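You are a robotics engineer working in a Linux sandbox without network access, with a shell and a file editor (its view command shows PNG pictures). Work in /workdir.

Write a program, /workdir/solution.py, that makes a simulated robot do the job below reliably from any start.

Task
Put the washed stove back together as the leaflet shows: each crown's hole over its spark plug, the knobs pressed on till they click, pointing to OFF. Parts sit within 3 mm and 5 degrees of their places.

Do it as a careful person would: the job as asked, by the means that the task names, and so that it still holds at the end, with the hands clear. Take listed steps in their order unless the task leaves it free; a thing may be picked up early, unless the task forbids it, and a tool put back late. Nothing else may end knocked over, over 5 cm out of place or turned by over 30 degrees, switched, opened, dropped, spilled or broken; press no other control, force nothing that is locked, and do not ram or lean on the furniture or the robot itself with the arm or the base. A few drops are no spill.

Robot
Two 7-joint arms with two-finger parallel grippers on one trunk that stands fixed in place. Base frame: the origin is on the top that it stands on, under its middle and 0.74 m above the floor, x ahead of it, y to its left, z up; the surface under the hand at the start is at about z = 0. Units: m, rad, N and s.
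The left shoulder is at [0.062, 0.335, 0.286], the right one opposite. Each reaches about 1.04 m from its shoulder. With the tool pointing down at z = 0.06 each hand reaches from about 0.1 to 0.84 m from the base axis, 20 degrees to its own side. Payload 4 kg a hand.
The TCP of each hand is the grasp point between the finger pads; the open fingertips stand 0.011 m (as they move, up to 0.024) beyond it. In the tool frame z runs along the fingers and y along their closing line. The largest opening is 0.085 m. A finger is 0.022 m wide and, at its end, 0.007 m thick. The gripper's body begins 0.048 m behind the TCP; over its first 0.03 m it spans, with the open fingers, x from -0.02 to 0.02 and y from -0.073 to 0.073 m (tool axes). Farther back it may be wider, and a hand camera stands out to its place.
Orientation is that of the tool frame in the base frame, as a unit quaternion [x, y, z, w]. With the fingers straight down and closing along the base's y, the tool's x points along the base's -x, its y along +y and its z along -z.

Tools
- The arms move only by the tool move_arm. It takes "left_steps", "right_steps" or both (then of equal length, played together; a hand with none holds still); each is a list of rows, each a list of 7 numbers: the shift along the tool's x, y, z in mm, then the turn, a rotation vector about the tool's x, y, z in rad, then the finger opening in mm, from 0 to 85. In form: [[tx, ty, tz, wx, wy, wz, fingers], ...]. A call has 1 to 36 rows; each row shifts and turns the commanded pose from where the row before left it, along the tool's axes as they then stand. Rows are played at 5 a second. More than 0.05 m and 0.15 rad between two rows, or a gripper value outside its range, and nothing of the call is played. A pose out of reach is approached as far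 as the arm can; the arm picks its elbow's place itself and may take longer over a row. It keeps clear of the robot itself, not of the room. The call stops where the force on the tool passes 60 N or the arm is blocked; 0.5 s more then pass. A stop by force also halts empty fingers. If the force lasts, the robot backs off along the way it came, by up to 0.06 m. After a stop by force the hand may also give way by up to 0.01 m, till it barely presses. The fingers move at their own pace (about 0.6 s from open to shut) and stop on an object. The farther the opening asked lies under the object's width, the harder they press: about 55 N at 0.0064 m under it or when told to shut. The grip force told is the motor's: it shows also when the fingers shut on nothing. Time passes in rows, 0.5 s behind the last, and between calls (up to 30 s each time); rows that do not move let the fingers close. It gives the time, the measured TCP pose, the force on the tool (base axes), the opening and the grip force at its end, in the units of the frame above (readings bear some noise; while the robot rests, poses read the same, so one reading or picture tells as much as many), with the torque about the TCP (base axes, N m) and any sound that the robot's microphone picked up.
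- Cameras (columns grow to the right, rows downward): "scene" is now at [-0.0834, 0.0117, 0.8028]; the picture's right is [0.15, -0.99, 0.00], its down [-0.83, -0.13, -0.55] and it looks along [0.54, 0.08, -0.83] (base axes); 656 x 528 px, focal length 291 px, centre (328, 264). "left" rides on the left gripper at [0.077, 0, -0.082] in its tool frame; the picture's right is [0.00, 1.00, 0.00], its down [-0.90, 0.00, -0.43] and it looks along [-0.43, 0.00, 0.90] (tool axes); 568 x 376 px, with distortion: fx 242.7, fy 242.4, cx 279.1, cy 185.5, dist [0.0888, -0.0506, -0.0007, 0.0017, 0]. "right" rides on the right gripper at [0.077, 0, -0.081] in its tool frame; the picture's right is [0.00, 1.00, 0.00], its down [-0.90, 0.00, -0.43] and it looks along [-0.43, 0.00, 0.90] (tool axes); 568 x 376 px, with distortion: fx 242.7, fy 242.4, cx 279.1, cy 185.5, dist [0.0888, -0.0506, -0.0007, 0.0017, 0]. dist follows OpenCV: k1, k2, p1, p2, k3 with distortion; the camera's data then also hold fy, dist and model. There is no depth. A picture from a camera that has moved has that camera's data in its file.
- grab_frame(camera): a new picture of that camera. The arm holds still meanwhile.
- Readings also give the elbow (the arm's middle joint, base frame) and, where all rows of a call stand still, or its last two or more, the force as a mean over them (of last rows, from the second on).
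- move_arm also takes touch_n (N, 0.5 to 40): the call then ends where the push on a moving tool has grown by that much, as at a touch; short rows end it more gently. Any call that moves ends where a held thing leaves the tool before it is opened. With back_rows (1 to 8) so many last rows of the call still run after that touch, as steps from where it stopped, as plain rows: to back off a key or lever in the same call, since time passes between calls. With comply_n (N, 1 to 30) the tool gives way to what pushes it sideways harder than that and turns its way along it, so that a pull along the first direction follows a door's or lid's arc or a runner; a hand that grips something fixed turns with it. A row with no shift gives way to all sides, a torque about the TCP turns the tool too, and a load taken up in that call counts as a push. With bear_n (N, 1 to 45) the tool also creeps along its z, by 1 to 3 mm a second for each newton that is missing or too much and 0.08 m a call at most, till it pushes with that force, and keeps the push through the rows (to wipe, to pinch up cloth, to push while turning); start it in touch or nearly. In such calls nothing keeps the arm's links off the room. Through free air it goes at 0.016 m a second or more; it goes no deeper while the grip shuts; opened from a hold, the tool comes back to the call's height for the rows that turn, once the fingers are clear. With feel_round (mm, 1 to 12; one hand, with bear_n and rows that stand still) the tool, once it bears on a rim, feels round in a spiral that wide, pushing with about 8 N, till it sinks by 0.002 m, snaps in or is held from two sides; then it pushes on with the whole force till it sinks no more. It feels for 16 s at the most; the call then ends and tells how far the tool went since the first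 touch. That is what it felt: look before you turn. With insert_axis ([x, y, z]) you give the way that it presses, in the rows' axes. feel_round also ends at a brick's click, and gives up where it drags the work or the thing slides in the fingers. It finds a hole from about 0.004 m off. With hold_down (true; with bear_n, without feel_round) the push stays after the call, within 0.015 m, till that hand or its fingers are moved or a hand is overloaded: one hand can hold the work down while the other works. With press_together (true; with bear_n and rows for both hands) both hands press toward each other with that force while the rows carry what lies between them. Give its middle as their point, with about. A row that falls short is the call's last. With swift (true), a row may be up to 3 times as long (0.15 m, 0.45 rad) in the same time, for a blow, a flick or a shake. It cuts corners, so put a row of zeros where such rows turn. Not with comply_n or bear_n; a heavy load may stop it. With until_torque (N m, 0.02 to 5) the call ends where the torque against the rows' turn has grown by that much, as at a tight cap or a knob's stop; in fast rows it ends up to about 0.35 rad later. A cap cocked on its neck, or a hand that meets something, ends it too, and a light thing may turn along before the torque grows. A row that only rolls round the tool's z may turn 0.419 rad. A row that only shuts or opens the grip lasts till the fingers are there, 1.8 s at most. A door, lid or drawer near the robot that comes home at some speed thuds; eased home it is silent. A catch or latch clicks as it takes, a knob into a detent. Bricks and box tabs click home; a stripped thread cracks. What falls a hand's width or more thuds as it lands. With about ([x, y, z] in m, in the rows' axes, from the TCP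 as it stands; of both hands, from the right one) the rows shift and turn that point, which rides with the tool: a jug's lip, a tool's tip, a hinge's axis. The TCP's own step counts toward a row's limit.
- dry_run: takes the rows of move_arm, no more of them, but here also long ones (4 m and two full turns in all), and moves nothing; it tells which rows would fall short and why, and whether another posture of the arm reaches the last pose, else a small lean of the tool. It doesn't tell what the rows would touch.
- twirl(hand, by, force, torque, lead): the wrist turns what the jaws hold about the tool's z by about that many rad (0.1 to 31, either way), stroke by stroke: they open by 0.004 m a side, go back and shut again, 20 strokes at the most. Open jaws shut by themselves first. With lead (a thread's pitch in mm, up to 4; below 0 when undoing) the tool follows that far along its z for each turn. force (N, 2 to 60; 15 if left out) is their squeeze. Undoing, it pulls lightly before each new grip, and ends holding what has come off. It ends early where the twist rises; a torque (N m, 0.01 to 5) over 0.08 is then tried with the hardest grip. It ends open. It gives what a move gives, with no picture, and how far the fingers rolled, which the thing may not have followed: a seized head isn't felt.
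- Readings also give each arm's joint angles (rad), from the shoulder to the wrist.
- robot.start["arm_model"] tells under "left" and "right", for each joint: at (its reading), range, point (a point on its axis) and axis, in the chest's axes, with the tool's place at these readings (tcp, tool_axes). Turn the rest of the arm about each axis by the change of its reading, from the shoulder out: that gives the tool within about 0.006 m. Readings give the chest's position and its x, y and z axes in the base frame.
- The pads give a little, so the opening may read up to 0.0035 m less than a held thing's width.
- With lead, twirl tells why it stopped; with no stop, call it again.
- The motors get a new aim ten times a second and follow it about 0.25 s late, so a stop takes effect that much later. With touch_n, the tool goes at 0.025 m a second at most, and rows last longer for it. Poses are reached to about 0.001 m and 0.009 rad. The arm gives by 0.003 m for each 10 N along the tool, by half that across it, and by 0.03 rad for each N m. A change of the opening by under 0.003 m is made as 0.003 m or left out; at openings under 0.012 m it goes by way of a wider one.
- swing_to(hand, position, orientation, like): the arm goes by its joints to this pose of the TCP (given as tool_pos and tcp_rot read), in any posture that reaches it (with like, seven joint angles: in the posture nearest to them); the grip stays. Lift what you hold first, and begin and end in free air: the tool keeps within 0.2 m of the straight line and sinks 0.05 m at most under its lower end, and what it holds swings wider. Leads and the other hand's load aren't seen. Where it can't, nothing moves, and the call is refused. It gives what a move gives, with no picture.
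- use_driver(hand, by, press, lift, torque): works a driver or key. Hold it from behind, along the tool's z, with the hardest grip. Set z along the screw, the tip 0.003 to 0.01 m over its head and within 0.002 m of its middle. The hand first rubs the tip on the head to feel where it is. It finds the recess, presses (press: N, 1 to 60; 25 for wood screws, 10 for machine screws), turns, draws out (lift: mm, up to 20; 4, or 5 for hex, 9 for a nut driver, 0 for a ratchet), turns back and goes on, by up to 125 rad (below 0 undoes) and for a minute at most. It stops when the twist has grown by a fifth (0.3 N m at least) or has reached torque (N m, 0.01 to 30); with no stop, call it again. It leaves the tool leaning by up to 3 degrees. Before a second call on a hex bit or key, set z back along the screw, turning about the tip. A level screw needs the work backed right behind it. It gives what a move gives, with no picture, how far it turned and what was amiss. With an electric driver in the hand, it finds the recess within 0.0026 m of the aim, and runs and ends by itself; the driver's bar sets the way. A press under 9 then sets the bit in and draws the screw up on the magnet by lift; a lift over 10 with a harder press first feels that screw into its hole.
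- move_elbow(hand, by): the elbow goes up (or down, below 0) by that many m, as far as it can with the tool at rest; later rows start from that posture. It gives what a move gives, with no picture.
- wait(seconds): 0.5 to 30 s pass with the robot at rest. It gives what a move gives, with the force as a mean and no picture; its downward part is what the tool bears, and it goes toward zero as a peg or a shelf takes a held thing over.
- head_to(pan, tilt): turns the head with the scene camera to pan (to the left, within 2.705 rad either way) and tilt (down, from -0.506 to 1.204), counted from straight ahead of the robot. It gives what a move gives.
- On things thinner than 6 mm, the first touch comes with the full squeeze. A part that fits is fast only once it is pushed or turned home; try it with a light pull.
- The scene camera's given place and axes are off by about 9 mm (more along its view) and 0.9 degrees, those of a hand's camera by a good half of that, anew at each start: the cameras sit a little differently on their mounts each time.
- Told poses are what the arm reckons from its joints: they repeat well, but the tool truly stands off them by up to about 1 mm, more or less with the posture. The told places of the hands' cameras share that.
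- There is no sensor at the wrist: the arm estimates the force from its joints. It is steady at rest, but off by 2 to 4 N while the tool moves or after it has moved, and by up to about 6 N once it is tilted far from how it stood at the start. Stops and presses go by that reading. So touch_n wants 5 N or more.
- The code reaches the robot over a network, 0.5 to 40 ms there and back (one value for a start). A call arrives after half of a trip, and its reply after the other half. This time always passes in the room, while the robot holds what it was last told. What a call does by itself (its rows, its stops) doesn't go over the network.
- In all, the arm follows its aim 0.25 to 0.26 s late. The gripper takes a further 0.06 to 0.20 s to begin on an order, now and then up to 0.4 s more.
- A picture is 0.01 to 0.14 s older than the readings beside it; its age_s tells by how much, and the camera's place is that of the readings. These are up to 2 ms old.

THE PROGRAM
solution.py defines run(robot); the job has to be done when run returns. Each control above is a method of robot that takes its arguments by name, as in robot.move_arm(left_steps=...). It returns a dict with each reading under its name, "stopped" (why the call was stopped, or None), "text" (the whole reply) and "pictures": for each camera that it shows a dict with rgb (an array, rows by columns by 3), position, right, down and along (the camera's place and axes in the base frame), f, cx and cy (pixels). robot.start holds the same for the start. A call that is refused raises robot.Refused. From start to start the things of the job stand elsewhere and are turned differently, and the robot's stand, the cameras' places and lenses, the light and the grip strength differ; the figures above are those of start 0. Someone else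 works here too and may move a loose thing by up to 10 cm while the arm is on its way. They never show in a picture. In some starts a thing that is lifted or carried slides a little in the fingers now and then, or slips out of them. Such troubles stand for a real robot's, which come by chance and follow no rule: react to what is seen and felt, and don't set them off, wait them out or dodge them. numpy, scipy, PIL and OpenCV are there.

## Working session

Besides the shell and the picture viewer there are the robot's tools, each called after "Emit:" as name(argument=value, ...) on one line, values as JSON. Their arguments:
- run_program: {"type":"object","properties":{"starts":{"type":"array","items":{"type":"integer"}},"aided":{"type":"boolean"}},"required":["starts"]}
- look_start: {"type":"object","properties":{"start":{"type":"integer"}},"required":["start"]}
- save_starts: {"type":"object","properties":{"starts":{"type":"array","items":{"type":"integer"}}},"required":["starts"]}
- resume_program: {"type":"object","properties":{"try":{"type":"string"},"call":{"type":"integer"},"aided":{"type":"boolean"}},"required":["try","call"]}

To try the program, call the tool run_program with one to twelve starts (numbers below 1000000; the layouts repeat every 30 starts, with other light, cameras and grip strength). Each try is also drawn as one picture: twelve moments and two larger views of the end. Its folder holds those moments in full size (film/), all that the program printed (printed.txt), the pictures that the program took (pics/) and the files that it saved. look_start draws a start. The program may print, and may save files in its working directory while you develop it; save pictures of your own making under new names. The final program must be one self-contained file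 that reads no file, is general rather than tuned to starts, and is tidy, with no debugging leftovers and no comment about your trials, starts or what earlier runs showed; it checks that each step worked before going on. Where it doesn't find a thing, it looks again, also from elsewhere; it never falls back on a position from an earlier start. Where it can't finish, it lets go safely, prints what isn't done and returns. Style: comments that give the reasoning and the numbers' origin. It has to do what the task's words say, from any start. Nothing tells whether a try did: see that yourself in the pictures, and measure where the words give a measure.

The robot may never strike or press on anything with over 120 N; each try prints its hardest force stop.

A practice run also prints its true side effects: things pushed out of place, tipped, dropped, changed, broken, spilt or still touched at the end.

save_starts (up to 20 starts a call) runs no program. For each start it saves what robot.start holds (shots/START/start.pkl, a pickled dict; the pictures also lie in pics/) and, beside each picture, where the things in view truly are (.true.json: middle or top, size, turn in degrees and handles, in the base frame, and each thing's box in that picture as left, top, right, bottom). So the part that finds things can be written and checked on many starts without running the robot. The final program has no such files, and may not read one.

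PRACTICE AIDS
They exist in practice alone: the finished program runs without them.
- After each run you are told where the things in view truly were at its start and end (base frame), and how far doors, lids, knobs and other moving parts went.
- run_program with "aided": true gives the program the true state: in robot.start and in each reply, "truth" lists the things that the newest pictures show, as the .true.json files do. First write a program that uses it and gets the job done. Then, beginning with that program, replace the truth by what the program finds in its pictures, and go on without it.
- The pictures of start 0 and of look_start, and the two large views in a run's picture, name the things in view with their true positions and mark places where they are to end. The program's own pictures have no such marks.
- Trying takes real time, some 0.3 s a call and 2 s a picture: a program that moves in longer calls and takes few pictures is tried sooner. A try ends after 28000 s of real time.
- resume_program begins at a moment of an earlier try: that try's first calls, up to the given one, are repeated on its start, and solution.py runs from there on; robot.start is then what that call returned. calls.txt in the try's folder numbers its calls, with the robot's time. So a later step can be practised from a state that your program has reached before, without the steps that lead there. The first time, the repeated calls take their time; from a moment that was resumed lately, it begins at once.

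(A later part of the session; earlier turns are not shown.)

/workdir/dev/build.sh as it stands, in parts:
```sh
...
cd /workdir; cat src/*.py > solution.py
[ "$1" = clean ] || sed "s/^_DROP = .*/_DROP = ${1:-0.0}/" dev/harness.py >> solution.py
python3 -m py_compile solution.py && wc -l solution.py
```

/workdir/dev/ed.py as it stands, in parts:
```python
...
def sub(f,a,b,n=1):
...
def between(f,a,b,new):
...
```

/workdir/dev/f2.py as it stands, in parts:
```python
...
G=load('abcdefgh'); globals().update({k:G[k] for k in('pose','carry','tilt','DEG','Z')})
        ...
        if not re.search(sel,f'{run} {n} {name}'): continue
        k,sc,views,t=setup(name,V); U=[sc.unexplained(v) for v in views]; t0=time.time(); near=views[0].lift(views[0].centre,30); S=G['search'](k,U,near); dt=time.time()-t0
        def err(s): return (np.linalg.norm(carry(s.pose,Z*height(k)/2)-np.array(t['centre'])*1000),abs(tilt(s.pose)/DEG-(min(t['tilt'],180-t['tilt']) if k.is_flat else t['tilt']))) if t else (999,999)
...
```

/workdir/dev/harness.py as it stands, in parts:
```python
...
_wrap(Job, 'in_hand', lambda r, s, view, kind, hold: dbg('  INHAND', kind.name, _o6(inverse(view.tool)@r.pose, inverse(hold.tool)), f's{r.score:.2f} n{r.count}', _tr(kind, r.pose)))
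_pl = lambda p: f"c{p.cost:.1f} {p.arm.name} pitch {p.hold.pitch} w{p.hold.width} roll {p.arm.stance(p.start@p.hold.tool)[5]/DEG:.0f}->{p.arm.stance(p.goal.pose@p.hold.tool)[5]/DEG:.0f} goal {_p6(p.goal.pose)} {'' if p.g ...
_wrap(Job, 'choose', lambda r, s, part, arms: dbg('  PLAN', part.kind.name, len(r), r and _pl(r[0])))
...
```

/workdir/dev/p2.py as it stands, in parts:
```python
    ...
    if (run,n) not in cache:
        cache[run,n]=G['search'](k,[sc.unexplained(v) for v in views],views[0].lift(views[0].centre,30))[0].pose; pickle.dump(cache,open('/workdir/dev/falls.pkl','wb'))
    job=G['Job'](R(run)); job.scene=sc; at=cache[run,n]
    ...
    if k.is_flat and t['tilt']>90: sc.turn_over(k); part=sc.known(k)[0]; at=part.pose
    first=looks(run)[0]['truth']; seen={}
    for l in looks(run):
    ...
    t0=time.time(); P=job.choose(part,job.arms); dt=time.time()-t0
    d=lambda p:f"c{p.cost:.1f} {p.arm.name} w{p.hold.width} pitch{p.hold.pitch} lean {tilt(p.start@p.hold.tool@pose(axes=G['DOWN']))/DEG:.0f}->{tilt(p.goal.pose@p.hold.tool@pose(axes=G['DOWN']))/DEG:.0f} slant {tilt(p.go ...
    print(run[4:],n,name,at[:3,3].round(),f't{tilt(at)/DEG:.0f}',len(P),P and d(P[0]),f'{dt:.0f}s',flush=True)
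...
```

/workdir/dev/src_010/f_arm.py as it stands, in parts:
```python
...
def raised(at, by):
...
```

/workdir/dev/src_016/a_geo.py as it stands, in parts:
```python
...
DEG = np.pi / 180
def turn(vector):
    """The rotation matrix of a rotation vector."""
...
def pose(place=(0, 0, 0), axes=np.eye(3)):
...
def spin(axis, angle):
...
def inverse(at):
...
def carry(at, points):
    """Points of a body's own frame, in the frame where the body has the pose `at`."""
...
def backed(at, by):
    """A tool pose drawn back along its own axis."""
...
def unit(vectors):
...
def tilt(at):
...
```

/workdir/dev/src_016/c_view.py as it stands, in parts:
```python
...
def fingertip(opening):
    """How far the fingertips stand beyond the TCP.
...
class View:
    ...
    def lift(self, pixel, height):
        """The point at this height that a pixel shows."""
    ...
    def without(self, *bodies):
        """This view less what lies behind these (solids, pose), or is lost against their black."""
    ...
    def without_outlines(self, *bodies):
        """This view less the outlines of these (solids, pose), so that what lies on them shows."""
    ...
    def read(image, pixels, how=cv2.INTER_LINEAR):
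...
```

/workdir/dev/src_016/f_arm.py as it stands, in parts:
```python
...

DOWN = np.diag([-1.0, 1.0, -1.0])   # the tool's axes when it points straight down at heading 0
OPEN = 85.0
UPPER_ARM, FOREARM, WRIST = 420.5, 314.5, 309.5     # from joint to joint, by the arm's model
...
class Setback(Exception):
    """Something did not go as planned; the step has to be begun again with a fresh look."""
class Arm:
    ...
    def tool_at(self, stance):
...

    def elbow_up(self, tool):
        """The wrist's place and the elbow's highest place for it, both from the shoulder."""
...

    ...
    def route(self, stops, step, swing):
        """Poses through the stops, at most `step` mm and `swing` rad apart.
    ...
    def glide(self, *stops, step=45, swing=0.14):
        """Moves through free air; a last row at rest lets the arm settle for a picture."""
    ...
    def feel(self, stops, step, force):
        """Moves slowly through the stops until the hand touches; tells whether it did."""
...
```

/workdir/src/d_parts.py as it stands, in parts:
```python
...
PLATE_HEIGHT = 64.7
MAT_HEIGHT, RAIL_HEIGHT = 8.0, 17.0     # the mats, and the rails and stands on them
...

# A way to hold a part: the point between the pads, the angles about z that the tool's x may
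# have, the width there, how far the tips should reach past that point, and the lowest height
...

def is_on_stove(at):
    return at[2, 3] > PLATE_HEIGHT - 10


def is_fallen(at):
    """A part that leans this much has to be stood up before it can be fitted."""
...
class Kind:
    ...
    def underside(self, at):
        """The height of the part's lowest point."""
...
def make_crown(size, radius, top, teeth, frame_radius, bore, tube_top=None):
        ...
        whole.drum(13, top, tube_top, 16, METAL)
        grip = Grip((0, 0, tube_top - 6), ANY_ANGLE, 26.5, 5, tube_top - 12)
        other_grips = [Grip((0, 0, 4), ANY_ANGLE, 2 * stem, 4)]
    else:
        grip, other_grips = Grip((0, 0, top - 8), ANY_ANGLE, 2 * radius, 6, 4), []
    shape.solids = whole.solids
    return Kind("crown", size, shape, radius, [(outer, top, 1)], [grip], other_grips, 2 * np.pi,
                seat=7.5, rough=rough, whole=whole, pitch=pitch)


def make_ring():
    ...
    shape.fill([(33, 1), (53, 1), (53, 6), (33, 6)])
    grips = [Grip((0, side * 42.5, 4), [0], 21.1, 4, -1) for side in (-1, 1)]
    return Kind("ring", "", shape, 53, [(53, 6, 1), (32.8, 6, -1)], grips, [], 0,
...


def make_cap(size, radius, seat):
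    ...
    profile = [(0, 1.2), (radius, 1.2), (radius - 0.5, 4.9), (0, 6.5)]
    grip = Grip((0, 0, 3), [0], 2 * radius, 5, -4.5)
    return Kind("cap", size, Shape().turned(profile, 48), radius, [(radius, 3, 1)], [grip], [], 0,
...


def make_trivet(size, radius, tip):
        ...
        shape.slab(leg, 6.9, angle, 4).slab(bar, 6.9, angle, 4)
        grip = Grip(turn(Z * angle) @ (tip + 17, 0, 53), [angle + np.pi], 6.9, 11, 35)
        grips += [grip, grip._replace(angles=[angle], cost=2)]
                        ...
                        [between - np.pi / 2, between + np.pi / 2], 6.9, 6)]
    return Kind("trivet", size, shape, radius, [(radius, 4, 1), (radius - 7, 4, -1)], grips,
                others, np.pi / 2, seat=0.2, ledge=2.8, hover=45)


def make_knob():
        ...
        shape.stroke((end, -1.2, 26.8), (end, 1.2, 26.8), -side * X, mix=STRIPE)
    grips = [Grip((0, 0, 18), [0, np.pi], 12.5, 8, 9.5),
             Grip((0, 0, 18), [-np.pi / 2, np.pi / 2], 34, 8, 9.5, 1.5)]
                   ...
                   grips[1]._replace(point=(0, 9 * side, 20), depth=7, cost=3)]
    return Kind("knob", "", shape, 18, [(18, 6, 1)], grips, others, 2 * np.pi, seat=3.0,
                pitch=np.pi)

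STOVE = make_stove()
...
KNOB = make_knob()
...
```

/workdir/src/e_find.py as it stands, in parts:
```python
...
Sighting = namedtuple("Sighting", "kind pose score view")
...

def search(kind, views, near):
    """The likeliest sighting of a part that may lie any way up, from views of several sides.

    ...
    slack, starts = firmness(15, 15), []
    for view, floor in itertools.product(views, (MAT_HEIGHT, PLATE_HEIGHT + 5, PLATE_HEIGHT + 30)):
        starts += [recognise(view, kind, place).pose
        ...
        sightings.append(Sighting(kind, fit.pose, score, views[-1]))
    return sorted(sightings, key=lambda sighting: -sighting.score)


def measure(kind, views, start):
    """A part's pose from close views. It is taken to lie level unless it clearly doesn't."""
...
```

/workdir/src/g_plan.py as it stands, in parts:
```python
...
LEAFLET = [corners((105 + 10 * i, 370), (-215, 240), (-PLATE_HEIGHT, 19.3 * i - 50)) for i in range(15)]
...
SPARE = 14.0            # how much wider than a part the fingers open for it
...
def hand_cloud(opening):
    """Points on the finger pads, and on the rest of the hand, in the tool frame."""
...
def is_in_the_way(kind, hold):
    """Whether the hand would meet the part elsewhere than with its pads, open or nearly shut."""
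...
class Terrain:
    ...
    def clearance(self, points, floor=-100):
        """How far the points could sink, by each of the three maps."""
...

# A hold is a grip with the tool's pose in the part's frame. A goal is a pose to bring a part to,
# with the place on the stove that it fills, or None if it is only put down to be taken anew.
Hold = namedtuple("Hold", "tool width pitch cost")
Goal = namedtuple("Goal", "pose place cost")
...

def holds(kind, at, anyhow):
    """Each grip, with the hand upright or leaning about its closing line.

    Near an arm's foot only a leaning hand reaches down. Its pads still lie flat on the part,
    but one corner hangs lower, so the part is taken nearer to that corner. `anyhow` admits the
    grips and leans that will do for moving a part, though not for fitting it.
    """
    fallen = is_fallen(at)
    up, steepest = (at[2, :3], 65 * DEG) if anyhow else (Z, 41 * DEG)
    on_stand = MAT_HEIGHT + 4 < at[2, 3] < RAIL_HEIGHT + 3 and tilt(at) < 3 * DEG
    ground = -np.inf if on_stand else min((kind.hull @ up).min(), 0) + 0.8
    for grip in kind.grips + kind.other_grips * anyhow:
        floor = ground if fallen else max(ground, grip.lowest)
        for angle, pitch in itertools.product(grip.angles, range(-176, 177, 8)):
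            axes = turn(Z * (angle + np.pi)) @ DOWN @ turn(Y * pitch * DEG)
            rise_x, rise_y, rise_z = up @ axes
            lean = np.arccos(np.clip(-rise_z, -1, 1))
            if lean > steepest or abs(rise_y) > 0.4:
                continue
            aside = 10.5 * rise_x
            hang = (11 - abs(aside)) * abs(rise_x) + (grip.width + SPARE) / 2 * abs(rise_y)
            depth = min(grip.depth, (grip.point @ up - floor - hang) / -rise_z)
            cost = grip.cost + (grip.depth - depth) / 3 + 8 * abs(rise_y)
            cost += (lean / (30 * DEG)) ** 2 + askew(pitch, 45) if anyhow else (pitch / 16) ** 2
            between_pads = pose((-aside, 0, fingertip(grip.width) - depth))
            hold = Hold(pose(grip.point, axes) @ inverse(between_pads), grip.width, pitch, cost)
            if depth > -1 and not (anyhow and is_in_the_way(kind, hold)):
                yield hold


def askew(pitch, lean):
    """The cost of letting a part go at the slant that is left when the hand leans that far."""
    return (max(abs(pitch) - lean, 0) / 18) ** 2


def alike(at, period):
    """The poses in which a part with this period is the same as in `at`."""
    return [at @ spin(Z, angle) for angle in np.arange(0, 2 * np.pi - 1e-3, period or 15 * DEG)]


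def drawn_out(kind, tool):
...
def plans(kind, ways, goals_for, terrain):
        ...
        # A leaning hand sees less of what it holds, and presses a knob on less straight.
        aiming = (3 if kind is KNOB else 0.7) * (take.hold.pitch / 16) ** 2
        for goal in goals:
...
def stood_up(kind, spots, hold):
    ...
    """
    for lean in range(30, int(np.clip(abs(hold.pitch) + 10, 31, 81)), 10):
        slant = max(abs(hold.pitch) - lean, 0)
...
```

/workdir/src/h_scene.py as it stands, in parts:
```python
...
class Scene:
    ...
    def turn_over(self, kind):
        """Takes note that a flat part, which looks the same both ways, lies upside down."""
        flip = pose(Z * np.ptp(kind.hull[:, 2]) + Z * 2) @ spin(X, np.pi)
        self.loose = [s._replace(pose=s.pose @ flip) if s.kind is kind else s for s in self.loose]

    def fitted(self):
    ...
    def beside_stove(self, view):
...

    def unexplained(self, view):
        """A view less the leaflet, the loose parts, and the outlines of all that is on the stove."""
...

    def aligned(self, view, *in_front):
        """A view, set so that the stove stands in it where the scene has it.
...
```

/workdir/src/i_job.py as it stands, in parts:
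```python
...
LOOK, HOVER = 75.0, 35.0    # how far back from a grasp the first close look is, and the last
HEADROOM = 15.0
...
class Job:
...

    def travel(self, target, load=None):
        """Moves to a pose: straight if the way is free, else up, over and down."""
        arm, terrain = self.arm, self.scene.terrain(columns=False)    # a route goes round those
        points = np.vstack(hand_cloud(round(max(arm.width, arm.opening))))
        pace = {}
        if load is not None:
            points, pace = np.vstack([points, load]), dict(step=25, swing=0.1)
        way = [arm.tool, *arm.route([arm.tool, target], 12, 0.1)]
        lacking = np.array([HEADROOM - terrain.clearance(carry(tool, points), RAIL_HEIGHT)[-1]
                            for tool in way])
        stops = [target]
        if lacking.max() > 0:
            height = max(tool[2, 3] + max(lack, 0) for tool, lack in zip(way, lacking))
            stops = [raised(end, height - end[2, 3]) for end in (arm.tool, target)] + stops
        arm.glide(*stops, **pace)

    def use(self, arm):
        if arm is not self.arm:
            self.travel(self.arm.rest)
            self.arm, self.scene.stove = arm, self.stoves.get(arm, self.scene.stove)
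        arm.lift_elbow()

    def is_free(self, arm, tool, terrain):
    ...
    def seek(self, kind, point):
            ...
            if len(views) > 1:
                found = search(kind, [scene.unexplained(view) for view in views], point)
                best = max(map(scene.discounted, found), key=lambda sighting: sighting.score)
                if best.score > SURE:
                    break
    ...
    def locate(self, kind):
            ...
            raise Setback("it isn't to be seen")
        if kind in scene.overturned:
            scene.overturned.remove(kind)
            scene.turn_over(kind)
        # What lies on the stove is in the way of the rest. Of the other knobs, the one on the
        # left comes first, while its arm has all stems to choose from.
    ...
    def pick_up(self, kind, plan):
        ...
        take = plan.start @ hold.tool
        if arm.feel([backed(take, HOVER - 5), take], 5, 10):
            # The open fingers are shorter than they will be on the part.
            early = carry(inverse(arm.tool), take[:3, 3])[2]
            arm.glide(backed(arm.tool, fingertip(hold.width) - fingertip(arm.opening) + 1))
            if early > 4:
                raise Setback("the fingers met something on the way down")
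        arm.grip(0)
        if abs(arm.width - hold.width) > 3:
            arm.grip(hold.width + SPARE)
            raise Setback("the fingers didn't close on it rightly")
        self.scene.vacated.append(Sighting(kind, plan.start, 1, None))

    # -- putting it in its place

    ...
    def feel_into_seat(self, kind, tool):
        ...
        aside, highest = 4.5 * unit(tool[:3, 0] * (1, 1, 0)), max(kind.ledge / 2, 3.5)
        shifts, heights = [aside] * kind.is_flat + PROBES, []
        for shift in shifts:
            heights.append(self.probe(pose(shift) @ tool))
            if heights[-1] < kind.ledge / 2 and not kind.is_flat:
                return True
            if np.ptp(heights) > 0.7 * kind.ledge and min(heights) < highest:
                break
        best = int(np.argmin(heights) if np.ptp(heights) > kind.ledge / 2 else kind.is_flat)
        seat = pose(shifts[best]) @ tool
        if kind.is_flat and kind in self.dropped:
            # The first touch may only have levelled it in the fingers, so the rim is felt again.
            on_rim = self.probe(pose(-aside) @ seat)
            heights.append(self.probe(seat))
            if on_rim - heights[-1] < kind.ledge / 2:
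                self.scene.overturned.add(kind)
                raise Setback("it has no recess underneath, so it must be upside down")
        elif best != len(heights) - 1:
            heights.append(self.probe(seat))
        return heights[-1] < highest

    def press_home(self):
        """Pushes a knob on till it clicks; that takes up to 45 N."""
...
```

```bash
cd /workdir/dev && python3 - <<'E'
from ed import *
# --- grips by frames
between('d_parts.py',"# A way to hold a part:","def is_on_stove","""# A way to hold a part: the point between the pads, the axes that the tool may have before it
# leans about its closing line, the width there, how far the tips should reach past that point,
# and the lowest height on the part that they may come to. `cost` ranks less firm grips behind.
Grip = namedtuple("Grip", "point axes width depth lowest cost", defaults=(-np.inf, 0))
DOWN = np.diag([-1.0, 1.0, -1.0])   # the tool's axes when it points straight down at heading 0
BY_FACES = [DOWN @ turn(X * side * np.pi / 2) for side in (-1, 1)]
ANY_ANGLE = np.arange(24) * 15 * DEG


def from_above(*angles):
    \"\"\"The tool's axes when it points down and its x has these angles about z.\"\"\"
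    return [turn(Z * (angle + np.pi)) @ DOWN for angle in angles]


""")
sub('f_arm.py',"DOWN = np.diag([-1.0, 1.0, -1.0])   # the tool's axes when it points straight down at heading 0\n","")
sub('d_parts.py',"""        grip = Grip((0, 0, tube_top - 6), ANY_ANGLE, 26.5, 5, tube_top - 12)
        other_grips = [Grip((0, 0, 4), ANY_ANGLE, 2 * stem, 4)]
    else:
        grip, other_grips = Grip((0, 0, top - 8), ANY_ANGLE, 2 * radius, 6, 4), []
""","""        grip = Grip((0, 0, tube_top - 6), from_above(*ANY_ANGLE), 26.5, 5, tube_top - 12)
    else:
        grip = Grip((0, 0, top - 8), from_above(*ANY_ANGLE), 2 * radius, 6, 4)
    by_stem = Grip((0, 0, 4), grip.axes, 2 * stem, 4, cost=3)
""")
sub('d_parts.py',"[grip], other_grips, 2 * np.pi,\n                seat=7.5","[grip], [by_stem], 2 * np.pi,\n                seat=7.5")
sub('d_parts.py',"Grip((0, side * 42.5, 4), [0], 21.1, 4, -1)","Grip((0, side * 42.5, 4), from_above(0), 21.1, 4, -1)")
sub('d_parts.py',"Grip((0, 0, 3), [0], 2 * radius, 5, -4.5)","Grip((0, 0, 3), from_above(0), 2 * radius, 5, -4.5)")
between('d_parts.py',"        grip = Grip(turn(Z * angle) @ (tip + 17, 0, 53)","    return Kind(\"trivet\"","""        grip = Grip(turn(Z * angle) @ (tip + 17, 0, 53), from_above(angle + np.pi), 6.9, 11, 35)
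        grips += [grip, grip._replace(axes=from_above(angle), cost=2)]
        # By the top of a bar, where it lies on another trivet, or by the ring between two legs.
        on_ring = turn(Z * (angle + 45 * DEG)) @ (radius - 3.3, 0, 3.6)
        others += [grip._replace(axes=from_above(angle, angle + np.pi), depth=2, cost=4),
                   Grip(on_ring, from_above(angle - 45 * DEG, angle + 135 * DEG), 6.9, 6),
                   Grip(on_ring, BY_FACES, 7.3, 8, cost=1)]
""")
between('d_parts.py',"    grips = [Grip((0, 0, 18), [0, np.pi]","    return Kind(\"knob\"","""    grips = [Grip((0, 0, 18), from_above(0, np.pi), 12.5, 8, 9.5),
             Grip((0, 0, 18), from_above(-np.pi / 2, np.pi / 2), 34, 8, 9.5, 1.5)]
    others = [Grip((0, 0, 6), from_above(*ANY_ANGLE), 36, 6)]
    for side in (-1, 1):    # off its middle, where something stands close by
        others += [grips[0]._replace(point=(14 * side, 0, 20), depth=7, cost=3),
                   grips[1]._replace(point=(0, 9 * side, 20), depth=7, cost=3),
                   Grip((0, 13 * side, 4.1), BY_FACES, 8.2, 5, cost=3)]
""")
between('g_plan.py',"def holds(","def alike(","""def holds(kind, at, anyhow):
    \"\"\"Each grip, with the hand upright or leaning about its closing line.

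    Near an arm's foot only a leaning hand reaches down. Its pads still lie flat on the part,
    but one corner hangs lower, so the part is taken nearer to that corner. `anyhow` admits the
    grips and leans that will do for moving a part, though not for fitting it.
    \"\"\"
    fallen = is_fallen(at)
    up, steepest = (at[2, :3], 65 * DEG) if anyhow else (Z, 41 * DEG)
    on_stand = MAT_HEIGHT + 4 < at[2, 3] < RAIL_HEIGHT + 3 and tilt(at) < 3 * DEG
    ground = -np.inf if on_stand else min((kind.hull @ up).min(), 0) + 0.8
    for grip in kind.grips + kind.other_grips * anyhow:
        floor = ground if fallen else max(ground, grip.lowest)
        for upright, swing in itertools.product(grip.axes, range(-176, 177, 8)):
            axes = upright @ turn(Y * swing * DEG)
            rise_x, rise_y, rise_z = up @ axes
            lean, pitch = np.arccos(np.clip([-rise_z, -axes[2, 2]], -1, 1))
            if lean > steepest or abs(rise_y) > 0.75:
                continue
            aside = 10.5 * rise_x
            hang = (11 - abs(aside)) * abs(rise_x) + (grip.width / 2 + SPARE) * abs(rise_y)
            depth = min(grip.depth, (grip.point @ up - floor - hang) / -rise_z)
            cost = grip.cost + (grip.depth - depth) / 3 + 8 * abs(rise_y)
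            cost += (lean / (30 * DEG)) ** 2 + askew(pitch, 45 * DEG) if anyhow else leaning(pitch)
            between_pads = pose((-aside, 0, fingertip(grip.width) - depth))
            hold = Hold(pose(grip.point, axes) @ inverse(between_pads), grip.width, pitch, cost)
            if depth > -1 and not (anyhow and is_in_the_way(kind, hold)):
                yield hold


def leaning(pitch):
    return (pitch / (16 * DEG)) ** 2


def askew(pitch, lean):
    \"\"\"The cost of letting a part go at the slant that is left when the hand leans that far.\"\"\"
    return (max(pitch - lean, 0) / (18 * DEG)) ** 2


""")
sub('g_plan.py',"# A hold is a grip with the tool's pose in the part's frame. A goal is a pose to bring a part to,\n# with the place on the stove that it fills, or None if it is only put down to be taken anew.",
"# A hold is a grip with the tool's pose in the part's frame, and the hand's pitch against the\n# part's own upright. A goal is a pose to bring a part to, with the place on the stove that it\n# fills, or None if it is only put down to be taken anew.")
sub('g_plan.py',"(3 if kind is KNOB else 0.7) * (take.hold.pitch / 16) ** 2","(3 if kind is KNOB else 0.7) * leaning(take.hold.pitch)")
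between('g_plan.py',"    for lean in range(30, int(np.clip(abs(hold.pitch)",None,"""    for lean in np.arange(30 * DEG, np.clip(hold.pitch + 10 * DEG, 31 * DEG, 81 * DEG), 10 * DEG):
        slant = max(hold.pitch - lean, 0)
        at = spin(unit(np.cross(Z, hold.tool[:3, 2])), slant)
        at = pose(-np.r_[carry(at, kind.hull).mean(0)[:2], kind.underside(at)]) @ at
        gaps = (0, 9, 18) if slant > 25 * DEG else (0,)
        for spot, angle, gap in itertools.product(spots, ANY_ANGLE[::2], gaps):
            cost = askew(hold.pitch, lean) + lean / (20 * DEG) + (gap / 8) ** 2
            yield Goal(pose(spot + Z * gap) @ spin(Z, angle) @ at, None, cost)

""")
# --- probing
between('i_job.py',"        shifts, heights = [aside] * kind.is_flat + PROBES, []","    def press_home","""        shifts, heights = [aside] * kind.is_flat + PROBES, []
        may_be_overturned = kind.is_flat and kind in self.dropped
        if may_be_overturned:   # a first touch can level it in the fingers, which feels like sinking
            self.probe(pose(-aside) @ tool)
        for shift in shifts:
            heights.append(self.probe(pose(shift) @ tool))
            if heights[-1] < kind.ledge / 2 and not kind.is_flat:
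                return True
            if np.ptp(heights) > 0.7 * kind.ledge and min(heights) < highest:
                break
        has_sunk = np.ptp(heights) > kind.ledge / 2
        if may_be_overturned and not has_sunk:
            self.scene.overturned.add(kind)
            raise Setback("it has no recess underneath, so it must be upside down")
        best = int(np.argmin(heights) if has_sunk else kind.is_flat)
        if best != len(heights) - 1:
            heights.append(self.probe(pose(shifts[best]) @ tool))
        return heights[-1] < highest

""")
sub('i_job.py',"""        if kind in scene.overturned:
            scene.overturned.remove(kind)
            scene.turn_over(kind)
""","""        if kind in scene.overturned:
            scene.turn_over(kind)
""")
sub('h_scene.py',"""        self.loose = [s._replace(pose=s.pose @ flip) if s.kind is kind else s for s in self.loose]
""","""        self.loose = [s._replace(pose=s.pose @ flip) if s.kind is kind and s.pose[2, 2] > 0 else s
                      for s in self.loose]
""")
between('i_job.py',"        if arm.feel([backed(take, HOVER - 5), take], 5, 10):","        arm.grip(0)\n","""        if arm.feel([backed(take, HOVER - 5), take], 5, 10):
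            early = arm.tool[2, 3] - take[2, 3]
            if early > 4:
                raise Setback("the fingers met something on the way down")
            # The open fingers are shorter than they will be on the part.
            growth = (fingertip(hold.width) - fingertip(arm.opening)) * -take[2, 2]
            arm.glide(raised(take, early + growth + 1))
""")
sub('i_job.py',"""        self.scene.vacated.append(Sighting(kind, plan.start, 1, None))
""","""        self.scene.vacated.append(Sighting(kind, plan.start, 1, None))
        self.scene.overturned.discard(kind)
""")
# --- travel
between('i_job.py',"    def travel(","    def use(","""    def travel(self, target, load=None):
        \"\"\"Moves to a pose: straight if the way is free, else up, over and down.

        If it would have to go very high, as along the wall, the arm draws in on the way.
        \"\"\"
        arm, terrain = self.arm, self.scene.terrain(columns=False)    # a route goes round those
        points = np.vstack(hand_cloud(round(max(arm.width, arm.opening))))
        pace = {}
        if load is not None:
            points, pace = np.vstack([points, load]), dict(step=25, swing=0.1)
        for via in ([], [arm.drawn_in(arm.tool), arm.drawn_in(target)]):
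            way = [arm.tool, *arm.route([arm.tool, *via, target], 12, 0.1)]
            lacking = [HEADROOM - terrain.clearance(carry(tool, points), RAIL_HEIGHT)[-1]
                       for tool in way]
            height = max(tool[2, 3] + max(lack, 0) for tool, lack in zip(way, lacking))
            if height < 450:
                break
        if max(lacking) > 0:
            via = [raised(stop, height - stop[2, 3]) for stop in (arm.tool, *via, target)]
        arm.glide(*via, target, **pace)

""")
sub('f_arm.py',"    def elbow_up(self, tool):","""    def drawn_in(self, tool):
        stance = self.stance(tool)
        stance[1] = min(stance[1], 360)
        return self.tool_at(stance)

    def elbow_up(self, tool):""")
# --- search on and off the stove
between('h_scene.py',"    def unexplained(","    def aligned(","""    def unexplained(self, view, kind):
        \"\"\"A view less the leaflet, the loose parts, and the outlines of all that is on the stove.

        A fitted crown is left out altogether when another is sought, as its teeth would pass.
        \"\"\"
        stove = [([solid], self.stove) for solid in STOVE.shape.solids]
        rest = view.without(([np.vstack(LEAFLET)], self.stove), *map(body, self.loose),
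                            *self.fitted() * kind.is_bare)
        return rest.without_outlines(*stove, *self.fitted())

    def search(self, kind, views, near):
        \"\"\"The likeliest sighting of a part that has gone astray, beside the stove or on it.\"\"\"
        views = [self.unexplained(view, kind) for view in views]
        found = search(kind, [self.beside_stove(view) for view in views], [MAT_HEIGHT], near)
        found += search(kind, views, [PLATE_HEIGHT + 5, PLATE_HEIGHT + 30], near)
        return max(map(self.discounted, found), key=lambda sighting: sighting.score)

""")
sub('i_job.py',"""                found = search(kind, [scene.unexplained(view) for view in views], point)
                best = max(map(scene.discounted, found), key=lambda sighting: sighting.score)
""","""                best = scene.search(kind, views, point)
""")
sub('e_find.py',"def search(kind, views, near):\n    \"\"\"The likeliest sighting of a part","def search(kind, views, floors, near):\n    \"\"\"Sightings of a part")
sub('e_find.py',"itertools.product(views, (MAT_HEIGHT, PLATE_HEIGHT + 5, PLATE_HEIGHT + 30))","itertools.product(views, floors)")
sub('e_find.py',"    return sorted(sightings, key=lambda sighting: -sighting.score)\n\n\ndef measure(","    return sightings\n\n\ndef measure(")
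s=open('f2.py').read()
s=s.replace("U=[sc.unexplained(v) for v in views]; t0=time.time(); near=views[0].lift(views[0].centre,30); S=G['search'](k,U,near);","U=[sc.unexplained(v,k) for v in views]; t0=time.time(); near=views[0].lift(views[0].centre,30); S=sorted(G['search'](k,[sc.beside_stove(u) for u in U],[8],near)+G['search'](k,U,[69.7,94.7],near),key=lambda s:-s.score);")
open('f2.py','w').write(s)
s=open('p2.py').read()
s=s.replace("G['search'](k,[sc.unexplained(v) for v in views],views[0].lift(views[0].centre,30))[0].pose","sc.search(k,views,views[0].lift(views[0].centre,30)).pose").replace("pitch{p.hold.pitch}","pitch{p.hold.pitch/DEG:.0f}").replace("    first=looks","    if tilt(at)<25*DEG: continue\n    first=looks")
open('p2.py','w').write(s)
s=open('harness.py').read()
s=s.replace("pitch {p.hold.pitch} w","pitch {p.hold.pitch/DEG:.0f} w")
open('harness.py','w').write(s)
E
export OMP_NUM_THREADS=1; (python3 f2.py 017_start31,017_start34 'crown|knob|trivet' > /tmp/a.txt 2>&1 & python3 f2.py 017_start37,017_start43 'crown|knob|trivet|cap' > /tmp/b.txt 2>&1; wait); cat /tmp/a.txt /tmp/b.txt | sed 's/start//; s/z0\./z/'
```

```text
ok  31 47 medium crown z078 t0 | good 0.71 e1.7/3 | bad 0.60 e3 t17 4s
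ok  31 85 small crown z022 t36 | good 0.81 e1.5/4 | bad 0.63 e78 t103 2s
ok  31 128 large crown z047 t41 | good 0.77 e0.8/0 | bad 0.47 e12 t133 4s
ok  31 369 medium trivet z065 t33 | good 0.91 e2.1/0 | bad 0.19 e166 t107 6s
ok  31 414 small trivet z029 t0 | good 0.77 e5.3/0 | bad 0.40 e23 t94 6s
ok  31 474 knob z08 t0 | good 0.88 e0.9/0 | bad 0.58 e1 t113 7s
ok  31 512 knob z013 t123 | good 0.77 e2.9/0 | bad 0.48 e9 t140 6s
ok  31 564 knob z087 t35 | good 0.77 e0.9/3 | bad 0.69 e2 t124 9s
ok  34 47 medium crown z023 t21 | good 0.83 e1.3/1 | bad 0.50 e11 t140 2s
ok  34 75 small crown z019 t180 | good 0.78 e1.4/1 | bad 0.73 e7 t14 4s
ok  34 416 medium trivet z034 t4 | good 0.84 e1.7/0 | bad 0.12 e54 t96 6s
BAD 34 445 small trivet z029 t0 | good None | bad 0.17 e378 t5 10s
ok  34 504 large trivet z037 t0 | good 0.92 e1.6/0 | bad 0.01 e5 t15 6s
ok  34 543 knob z087 t33 | good 0.84 e1.3/0 | bad 0.57 e4 t132 14s
ok  34 602 knob z021 t123 | good 0.93 e1.3/1 | bad 0.78 e4 t89 9s
BAD 34 633 knob z013 t123 | good -0.07 e6.1/5 | bad 0.38 e383 t81 10s
ok  37 47 medium crown z024 t35 | good 0.79 e0.8/0 | bad 0.51 e144 t12 3s
ok  37 116 small crown z077 t0 | good 0.75 e1.9/3 | bad 0.62 e2 t26 4s
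ok  37 155 large crown z027 t0 | good 0.79 e1.5/1 | bad 0.58 e8 t179 2s
ok  37 218 centre cap z007 t165 | good 0.89 e0.7/5 | bad 0.47 e171 t4 3s
ok  37 411 small cap z084 t36 | good 0.83 e1.5/1 | bad 0.65 e3 t13 2s
ok  37 471 medium cap z011 t0 | good 0.89 e0.9/1 | bad 0.65 e2 t20 2s
ok  37 511 medium trivet z056 t112 | good 0.89 e2.1/0 | bad 0.16 e31 t113 9s
ok  37 627 small trivet z037 t0 | good 0.80 e1.3/0 | bad 0.23 e89 t89 6s
ok  37 642 small trivet z037 t0 | good 0.86 e1.6/0 | bad 0.19 e147 t106 6s
ok  37 678 large trivet z037 t0 | good 0.85 e1.1/0 | bad 0.30 e10 t7 6s
ok  37 722 knob z08 t0 | good 0.93 e1.1/0 | bad 0.50 e13 t119 9s
ok  37 796 knob z022 t0 | good 0.88 e0.9/1 | bad 0.64 e2 t112 8s
ok  43 47 medium crown z085 t0 | good 0.80 e0.6/3 | bad 0.58 e262 t77 2s
ok  43 76 small crown z015 t39 | good 0.78 e1.6/3 | bad 0.73 e8 t23 4s
ok  43 185 large crown z027 t0 | good 0.85 e1.5/2 | bad 0.51 e10 t2 2s
ok  43 244 centre cap z011 t0 | good 0.84 e0.5/2 | bad 0.69 e2 t29 2s
ok  43 388 small cap z069 t0 | good 0.95 e0.5/2 | bad 0.48 e15 t7 2s
ok  43 430 medium cap z098 t5 | good 0.86 e1.0/1 | bad 0.47 e15 t45 2s
ok  43 465 medium trivet z037 t0 | good 0.86 e1.3/0 | bad 0.20 e33 t99 6s
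BAD 43 492 small trivet z112 t24 | good 0.65 e1.1/0 | bad 0.68 e65 t83 10s
ok  43 538 large trivet z035 t5 | good 0.89 e1.0/0 | bad 0.16 e64 t108 6s
ok  43 585 knob z08 t0 | good 0.88 e0.4/0 | bad 0.47 e6 t135 8s
ok  43 631 knob z022 t0 | good 0.89 e0.9/0 | bad 0.56 e2 t110 7s
ok  43 661 knob z022 t0 | good 0.90 e0.8/0 | bad 0.49 e19 t172 7s
```

```bash
cd /workdir; ls; wc -l src/*; cat dev/build.sh; ls tries 2>/dev/null | tail -30
```

```text
__pycache__
dev
m.png
m2.png
m3.png
pics
runs
shots
solution.py
src
start0
tab.py
tab.txt
tab2.py
  115 src/a_geo.py
  104 src/b_shape.py
  227 src/c_view.py
  193 src/d_parts.py
  308 src/e_find.py
  199 src/f_arm.py
  191 src/g_plan.py
  178 src/h_scene.py
  523 src/i_job.py
 2038 total
#!/bin/sh
# build.sh [clean | DROP-probability]
cd /workdir; cat src/*.py > solution.py
[ "$1" = clean ] || sed "s/^_DROP = .*/_DROP = ${1:-0.0}/" dev/harness.py >> solution.py
python3 -m py_compile solution.py && wc -l solution.py
```

```bash
cd /workdir; ls runs | tail -20; cat src/g_plan.py
```

```text
015_start40
015_start47
015_start48
015_start50
015_start52
015_start53
015_start54
015_start57
015_start58
015_start59
016_start61
016_start63
016_start66
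016_start69
016_start72
016_start76
017_start31
017_start34
017_start37
017_start43
# ------------------------------------------------------------------------------------- planning

# What stands round the stove, in its frame. The leaflet leans back from just behind the stove
# to the wall; it is taken a little too large, since it isn't placed alike every time.
STOVE_TOP = corners((-168, 92), (-193, 217), [0])
LEAFLET = [corners((105 + 10 * i, 370), (-215, 240), (-PLATE_HEIGHT, 19.3 * i - 50)) for i in range(15)]
WALL = corners((370, 900), (-1500, 1500), (-PLATE_HEIGHT, 900))
# The robot keeps its hands 10 mm off its own feet.
COLUMNS = [rim(57, 330, 16) + foot for foot in FEET]
SPARE = 14.0            # how much wider than a part the fingers open for it


def cloud(solids):
    """The solids' corners, and points on the lines between them."""
    points = [a + (b - a) * share
              for solid in solids for a, b in itertools.combinations(solid, 2)
              for share in np.linspace(0, 1, int(np.linalg.norm(b - a) / 12) + 2)]
    return np.unique(np.round(np.array(points) / 3), axis=0) * 3


@functools.cache
def hand_cloud(opening):
    """Points on the finger pads, and on the rest of the hand, in the tool frame."""
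    fingers = finger_solids(opening)
    housing = corners((-38, 38), (-40, 40), (-150, -75))
    wrist = corners((-48, 80), (-50, 50), (-260, -150))
    joint = corners((-48, 48), (-50, 50), (-350, -260))
    camera = carry(pose((77, 0, -82), turn(Y * -0.445)), corners((-16, 16), (-16, 16), (-60, 3)))
    return cloud(fingers[:4]), cloud([*fingers[4:], housing, wrist, joint, camera])


@functools.cache
def hand_walls(opening):
    """The faces of each solid of the fingers and the palm, as rows of normal and offset."""
    palm = corners((-20, 20), (-40, 40), (-75, -48))
    return [ConvexHull(solid).equations.T for solid in (*finger_solids(opening), palm)]


def is_in_the_way(kind, hold):
    """Whether the hand would meet the part elsewhere than with its pads, open or nearly shut."""
    points = carry(inverse(hold.tool), kind.whole.points)
    return any((points @ walls[:3] + walls[3]).max(1).min() < 0
               for spare in (2, SPARE) for walls in hand_walls(round(hold.width + spare)))


class Terrain:
    """How high things stand over the table: as they are, grown by 3 mm to each side, and by 12."""

    CELL, CELLS, CORNER = 3.0, (700, 500), np.array([-450.0, -1050.0])

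    def __init__(self, bodies):
        top = np.full(self.CELLS, -100, np.float32)
        solids = [carry(at, solid) for solids, at in bodies for solid in solids]
        for solid in sorted(solids, key=lambda solid: solid[:, 2].max()):
            cv2.fillConvexPoly(top, cv2.convexHull(self._cells(solid)), float(solid[:, 2].max()))
        self.tops = np.dstack([cv2.dilate(top, cv2.getStructuringElement(cv2.MORPH_ELLIPSE, (n, n)))
                               for n in (1, 3, 9)])

    def _cells(self, points):
        return ((points[:, :2] - self.CORNER) / self.CELL).round().astype(np.int32)

    def clearance(self, points, floor=-100):
        """How far the points could sink, by each of the three maps."""
        columns, rows = self._cells(points).clip(0, np.array(self.CELLS[::-1]) - 1).T
        return (points[:, 2:] - np.maximum(self.tops[rows, columns], floor)).min(0)


# A hold is a grip with the tool's pose in the part's frame, and the hand's pitch against the
# part's own upright. A goal is a pose to bring a part to, with the place on the stove that it
# fills, or None if it is only put down to be taken anew.
Hold = namedtuple("Hold", "tool width pitch cost")
Goal = namedtuple("Goal", "pose place cost")
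Plan = namedtuple("Plan", "cost arm hold start goal")


def holds(kind, at, anyhow):
    """Each grip, with the hand upright or leaning about its closing line.

    Near an arm's foot only a leaning hand reaches down. Its pads still lie flat on the part,
    but one corner hangs lower, so the part is taken nearer to that corner. `anyhow` admits the
    grips and leans that will do for moving a part, though not for fitting it.
    """
    fallen = is_fallen(at)
    up, steepest = (at[2, :3], 65 * DEG) if anyhow else (Z, 41 * DEG)
    on_stand = MAT_HEIGHT + 4 < at[2, 3] < RAIL_HEIGHT + 3 and tilt(at) < 3 * DEG
    ground = -np.inf if on_stand else min((kind.hull @ up).min(), 0) + 0.8
    for grip in kind.grips + kind.other_grips * anyhow:
        floor = ground if fallen else max(ground, grip.lowest)
        for upright, swing in itertools.product(grip.axes, range(-176, 177, 8)):
            axes = upright @ turn(Y * swing * DEG)
            rise_x, rise_y, rise_z = up @ axes
            lean, pitch = np.arccos(np.clip([-rise_z, -axes[2, 2]], -1, 1))
            if lean > steepest or abs(rise_y) > 0.75:
                continue
            aside = 10.5 * rise_x
            hang = (11 - abs(aside)) * abs(rise_x) + (grip.width / 2 + SPARE) * abs(rise_y)
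            depth = min(grip.depth, (grip.point @ up - floor - hang) / -rise_z)
            cost = grip.cost + (grip.depth - depth) / 3 + 8 * abs(rise_y)
            cost += (lean / (30 * DEG)) ** 2 + askew(pitch, 45 * DEG) if anyhow else leaning(pitch)
            between_pads = pose((-aside, 0, fingertip(grip.width) - depth))
            hold = Hold(pose(grip.point, axes) @ inverse(between_pads), grip.width, pitch, cost)
            if depth > -1 and not (anyhow and is_in_the_way(kind, hold)):
                yield hold


def leaning(pitch):
    return (pitch / (16 * DEG)) ** 2


def askew(pitch, lean):
    """The cost of letting a part go at the slant that is left when the hand leans that far."""
    return (max(pitch - lean, 0) / (18 * DEG)) ** 2


def alike(at, period):
    """The poses in which a part with this period is the same as in `at`."""
    return [at @ spin(Z, angle) for angle in np.arange(0, 2 * np.pi - 1e-3, period or 15 * DEG)]


def drawn_out(kind, tool):
    """The tool pose in which the fingers are clear of a part that tips toward them."""
    return backed(tool, 1.3 * kind.radius + 15)


def effort(arm, hold, at, terrain, with_pads):
    """The cost of having the open hand on a part; infinite if it doesn't get there."""
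    tool = at @ hold.tool
    cost = arm.strain(tool)
    if cost == np.inf:
        return cost
    pads, rest = hand_cloud(round(hold.width + SPARE))
    room = terrain.clearance(carry(tool, rest), RAIL_HEIGHT)
    if with_pads:
        # The pads come down by touch, so heights may be off. Shut, they must catch nothing else.
        room = np.minimum(room, terrain.clearance(carry(tool, pads)) + 2.5)
        shut = hand_cloud(round(hold.width - 3))[0]
        room[0] = min(room[0], terrain.clearance(carry(tool, shut))[0] + 2.5)
    bare, close, wide = room
    return np.inf if bare < 0 else cost + 6 * (close < 0) + np.clip((5 - wide) / 3, 0, 3)


def takes(arms, kind, at, terrain, anyhow=False):
    """The ways to get hold of a part, as plans that have no goal yet, the easiest first."""
    turns, found = [at] if kind.period else alike(at, 0), []
    # A round part that stands upright offers the same holds however it is turned.
    for group in [[turned] for turned in turns] if anyhow else [turns]:
        for hold, arm in itertools.product(holds(kind, group[0], anyhow), arms):
            costs = [effort(arm, hold, turned, terrain, True) for turned in group]
            found.append(Plan(min(costs) + hold.cost, arm, hold, group[np.argmin(costs)], None))
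    return sorted((take for take in found if take.cost < np.inf), key=lambda take: take.cost)


def plans(kind, ways, goals_for, terrain):
    """The easier ways to take a part, each with the goals that it reaches without letting go."""
    found, budget = [], 2500
    for take in ways:
        goals = list(goals_for(take.hold))
        # A leaning hand sees less of what it holds, and presses a knob on less straight.
        aiming = (3 if kind is KNOB else 0.7) * leaning(take.hold.pitch)
        for goal in goals:
            cost = effort(take.arm, take.hold, goal.pose, terrain, False) + goal.cost
            cost += take.cost + aiming * bool(goal.place)
            if cost < np.inf and is_fallen(goal.pose):
                cost += take.arm.strain(drawn_out(kind, goal.pose @ take.hold.tool)) / 2
            found += [take._replace(cost=cost, goal=goal)] if cost < np.inf else []
        budget -= len(goals)
        if budget < (0 if found else -25000):
            break
    return sorted(found, key=lambda plan: plan.cost)


def set_aside(spots):
    """Goals that put an upright part down, turned any way."""
    return [Goal(pose(spot) @ spin(Z, angle), None, 0) for spot in spots for angle in ANY_ANGLE[::2]]


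def stood_up(kind, spots, hold):
    """Goals that put a fallen part down as upright as the hand's lean allows.

    Let go at a slant, it drops onto its base, or onto its side for a second turn. The camera then
    hangs under the hand, so for a steep slant it may pay to let go a little over the ground.
    """
    for lean in np.arange(30 * DEG, np.clip(hold.pitch + 10 * DEG, 31 * DEG, 81 * DEG), 10 * DEG):
        slant = max(hold.pitch - lean, 0)
        at = spin(unit(np.cross(Z, hold.tool[:3, 2])), slant)
        at = pose(-np.r_[carry(at, kind.hull).mean(0)[:2], kind.underside(at)]) @ at
        gaps = (0, 9, 18) if slant > 25 * DEG else (0,)
        for spot, angle, gap in itertools.product(spots, ANY_ANGLE[::2], gaps):
            cost = askew(hold.pitch, lean) + lean / (20 * DEG) + (gap / 8) ** 2
            yield Goal(pose(spot + Z * gap) @ spin(Z, angle) @ at, None, cost)
```

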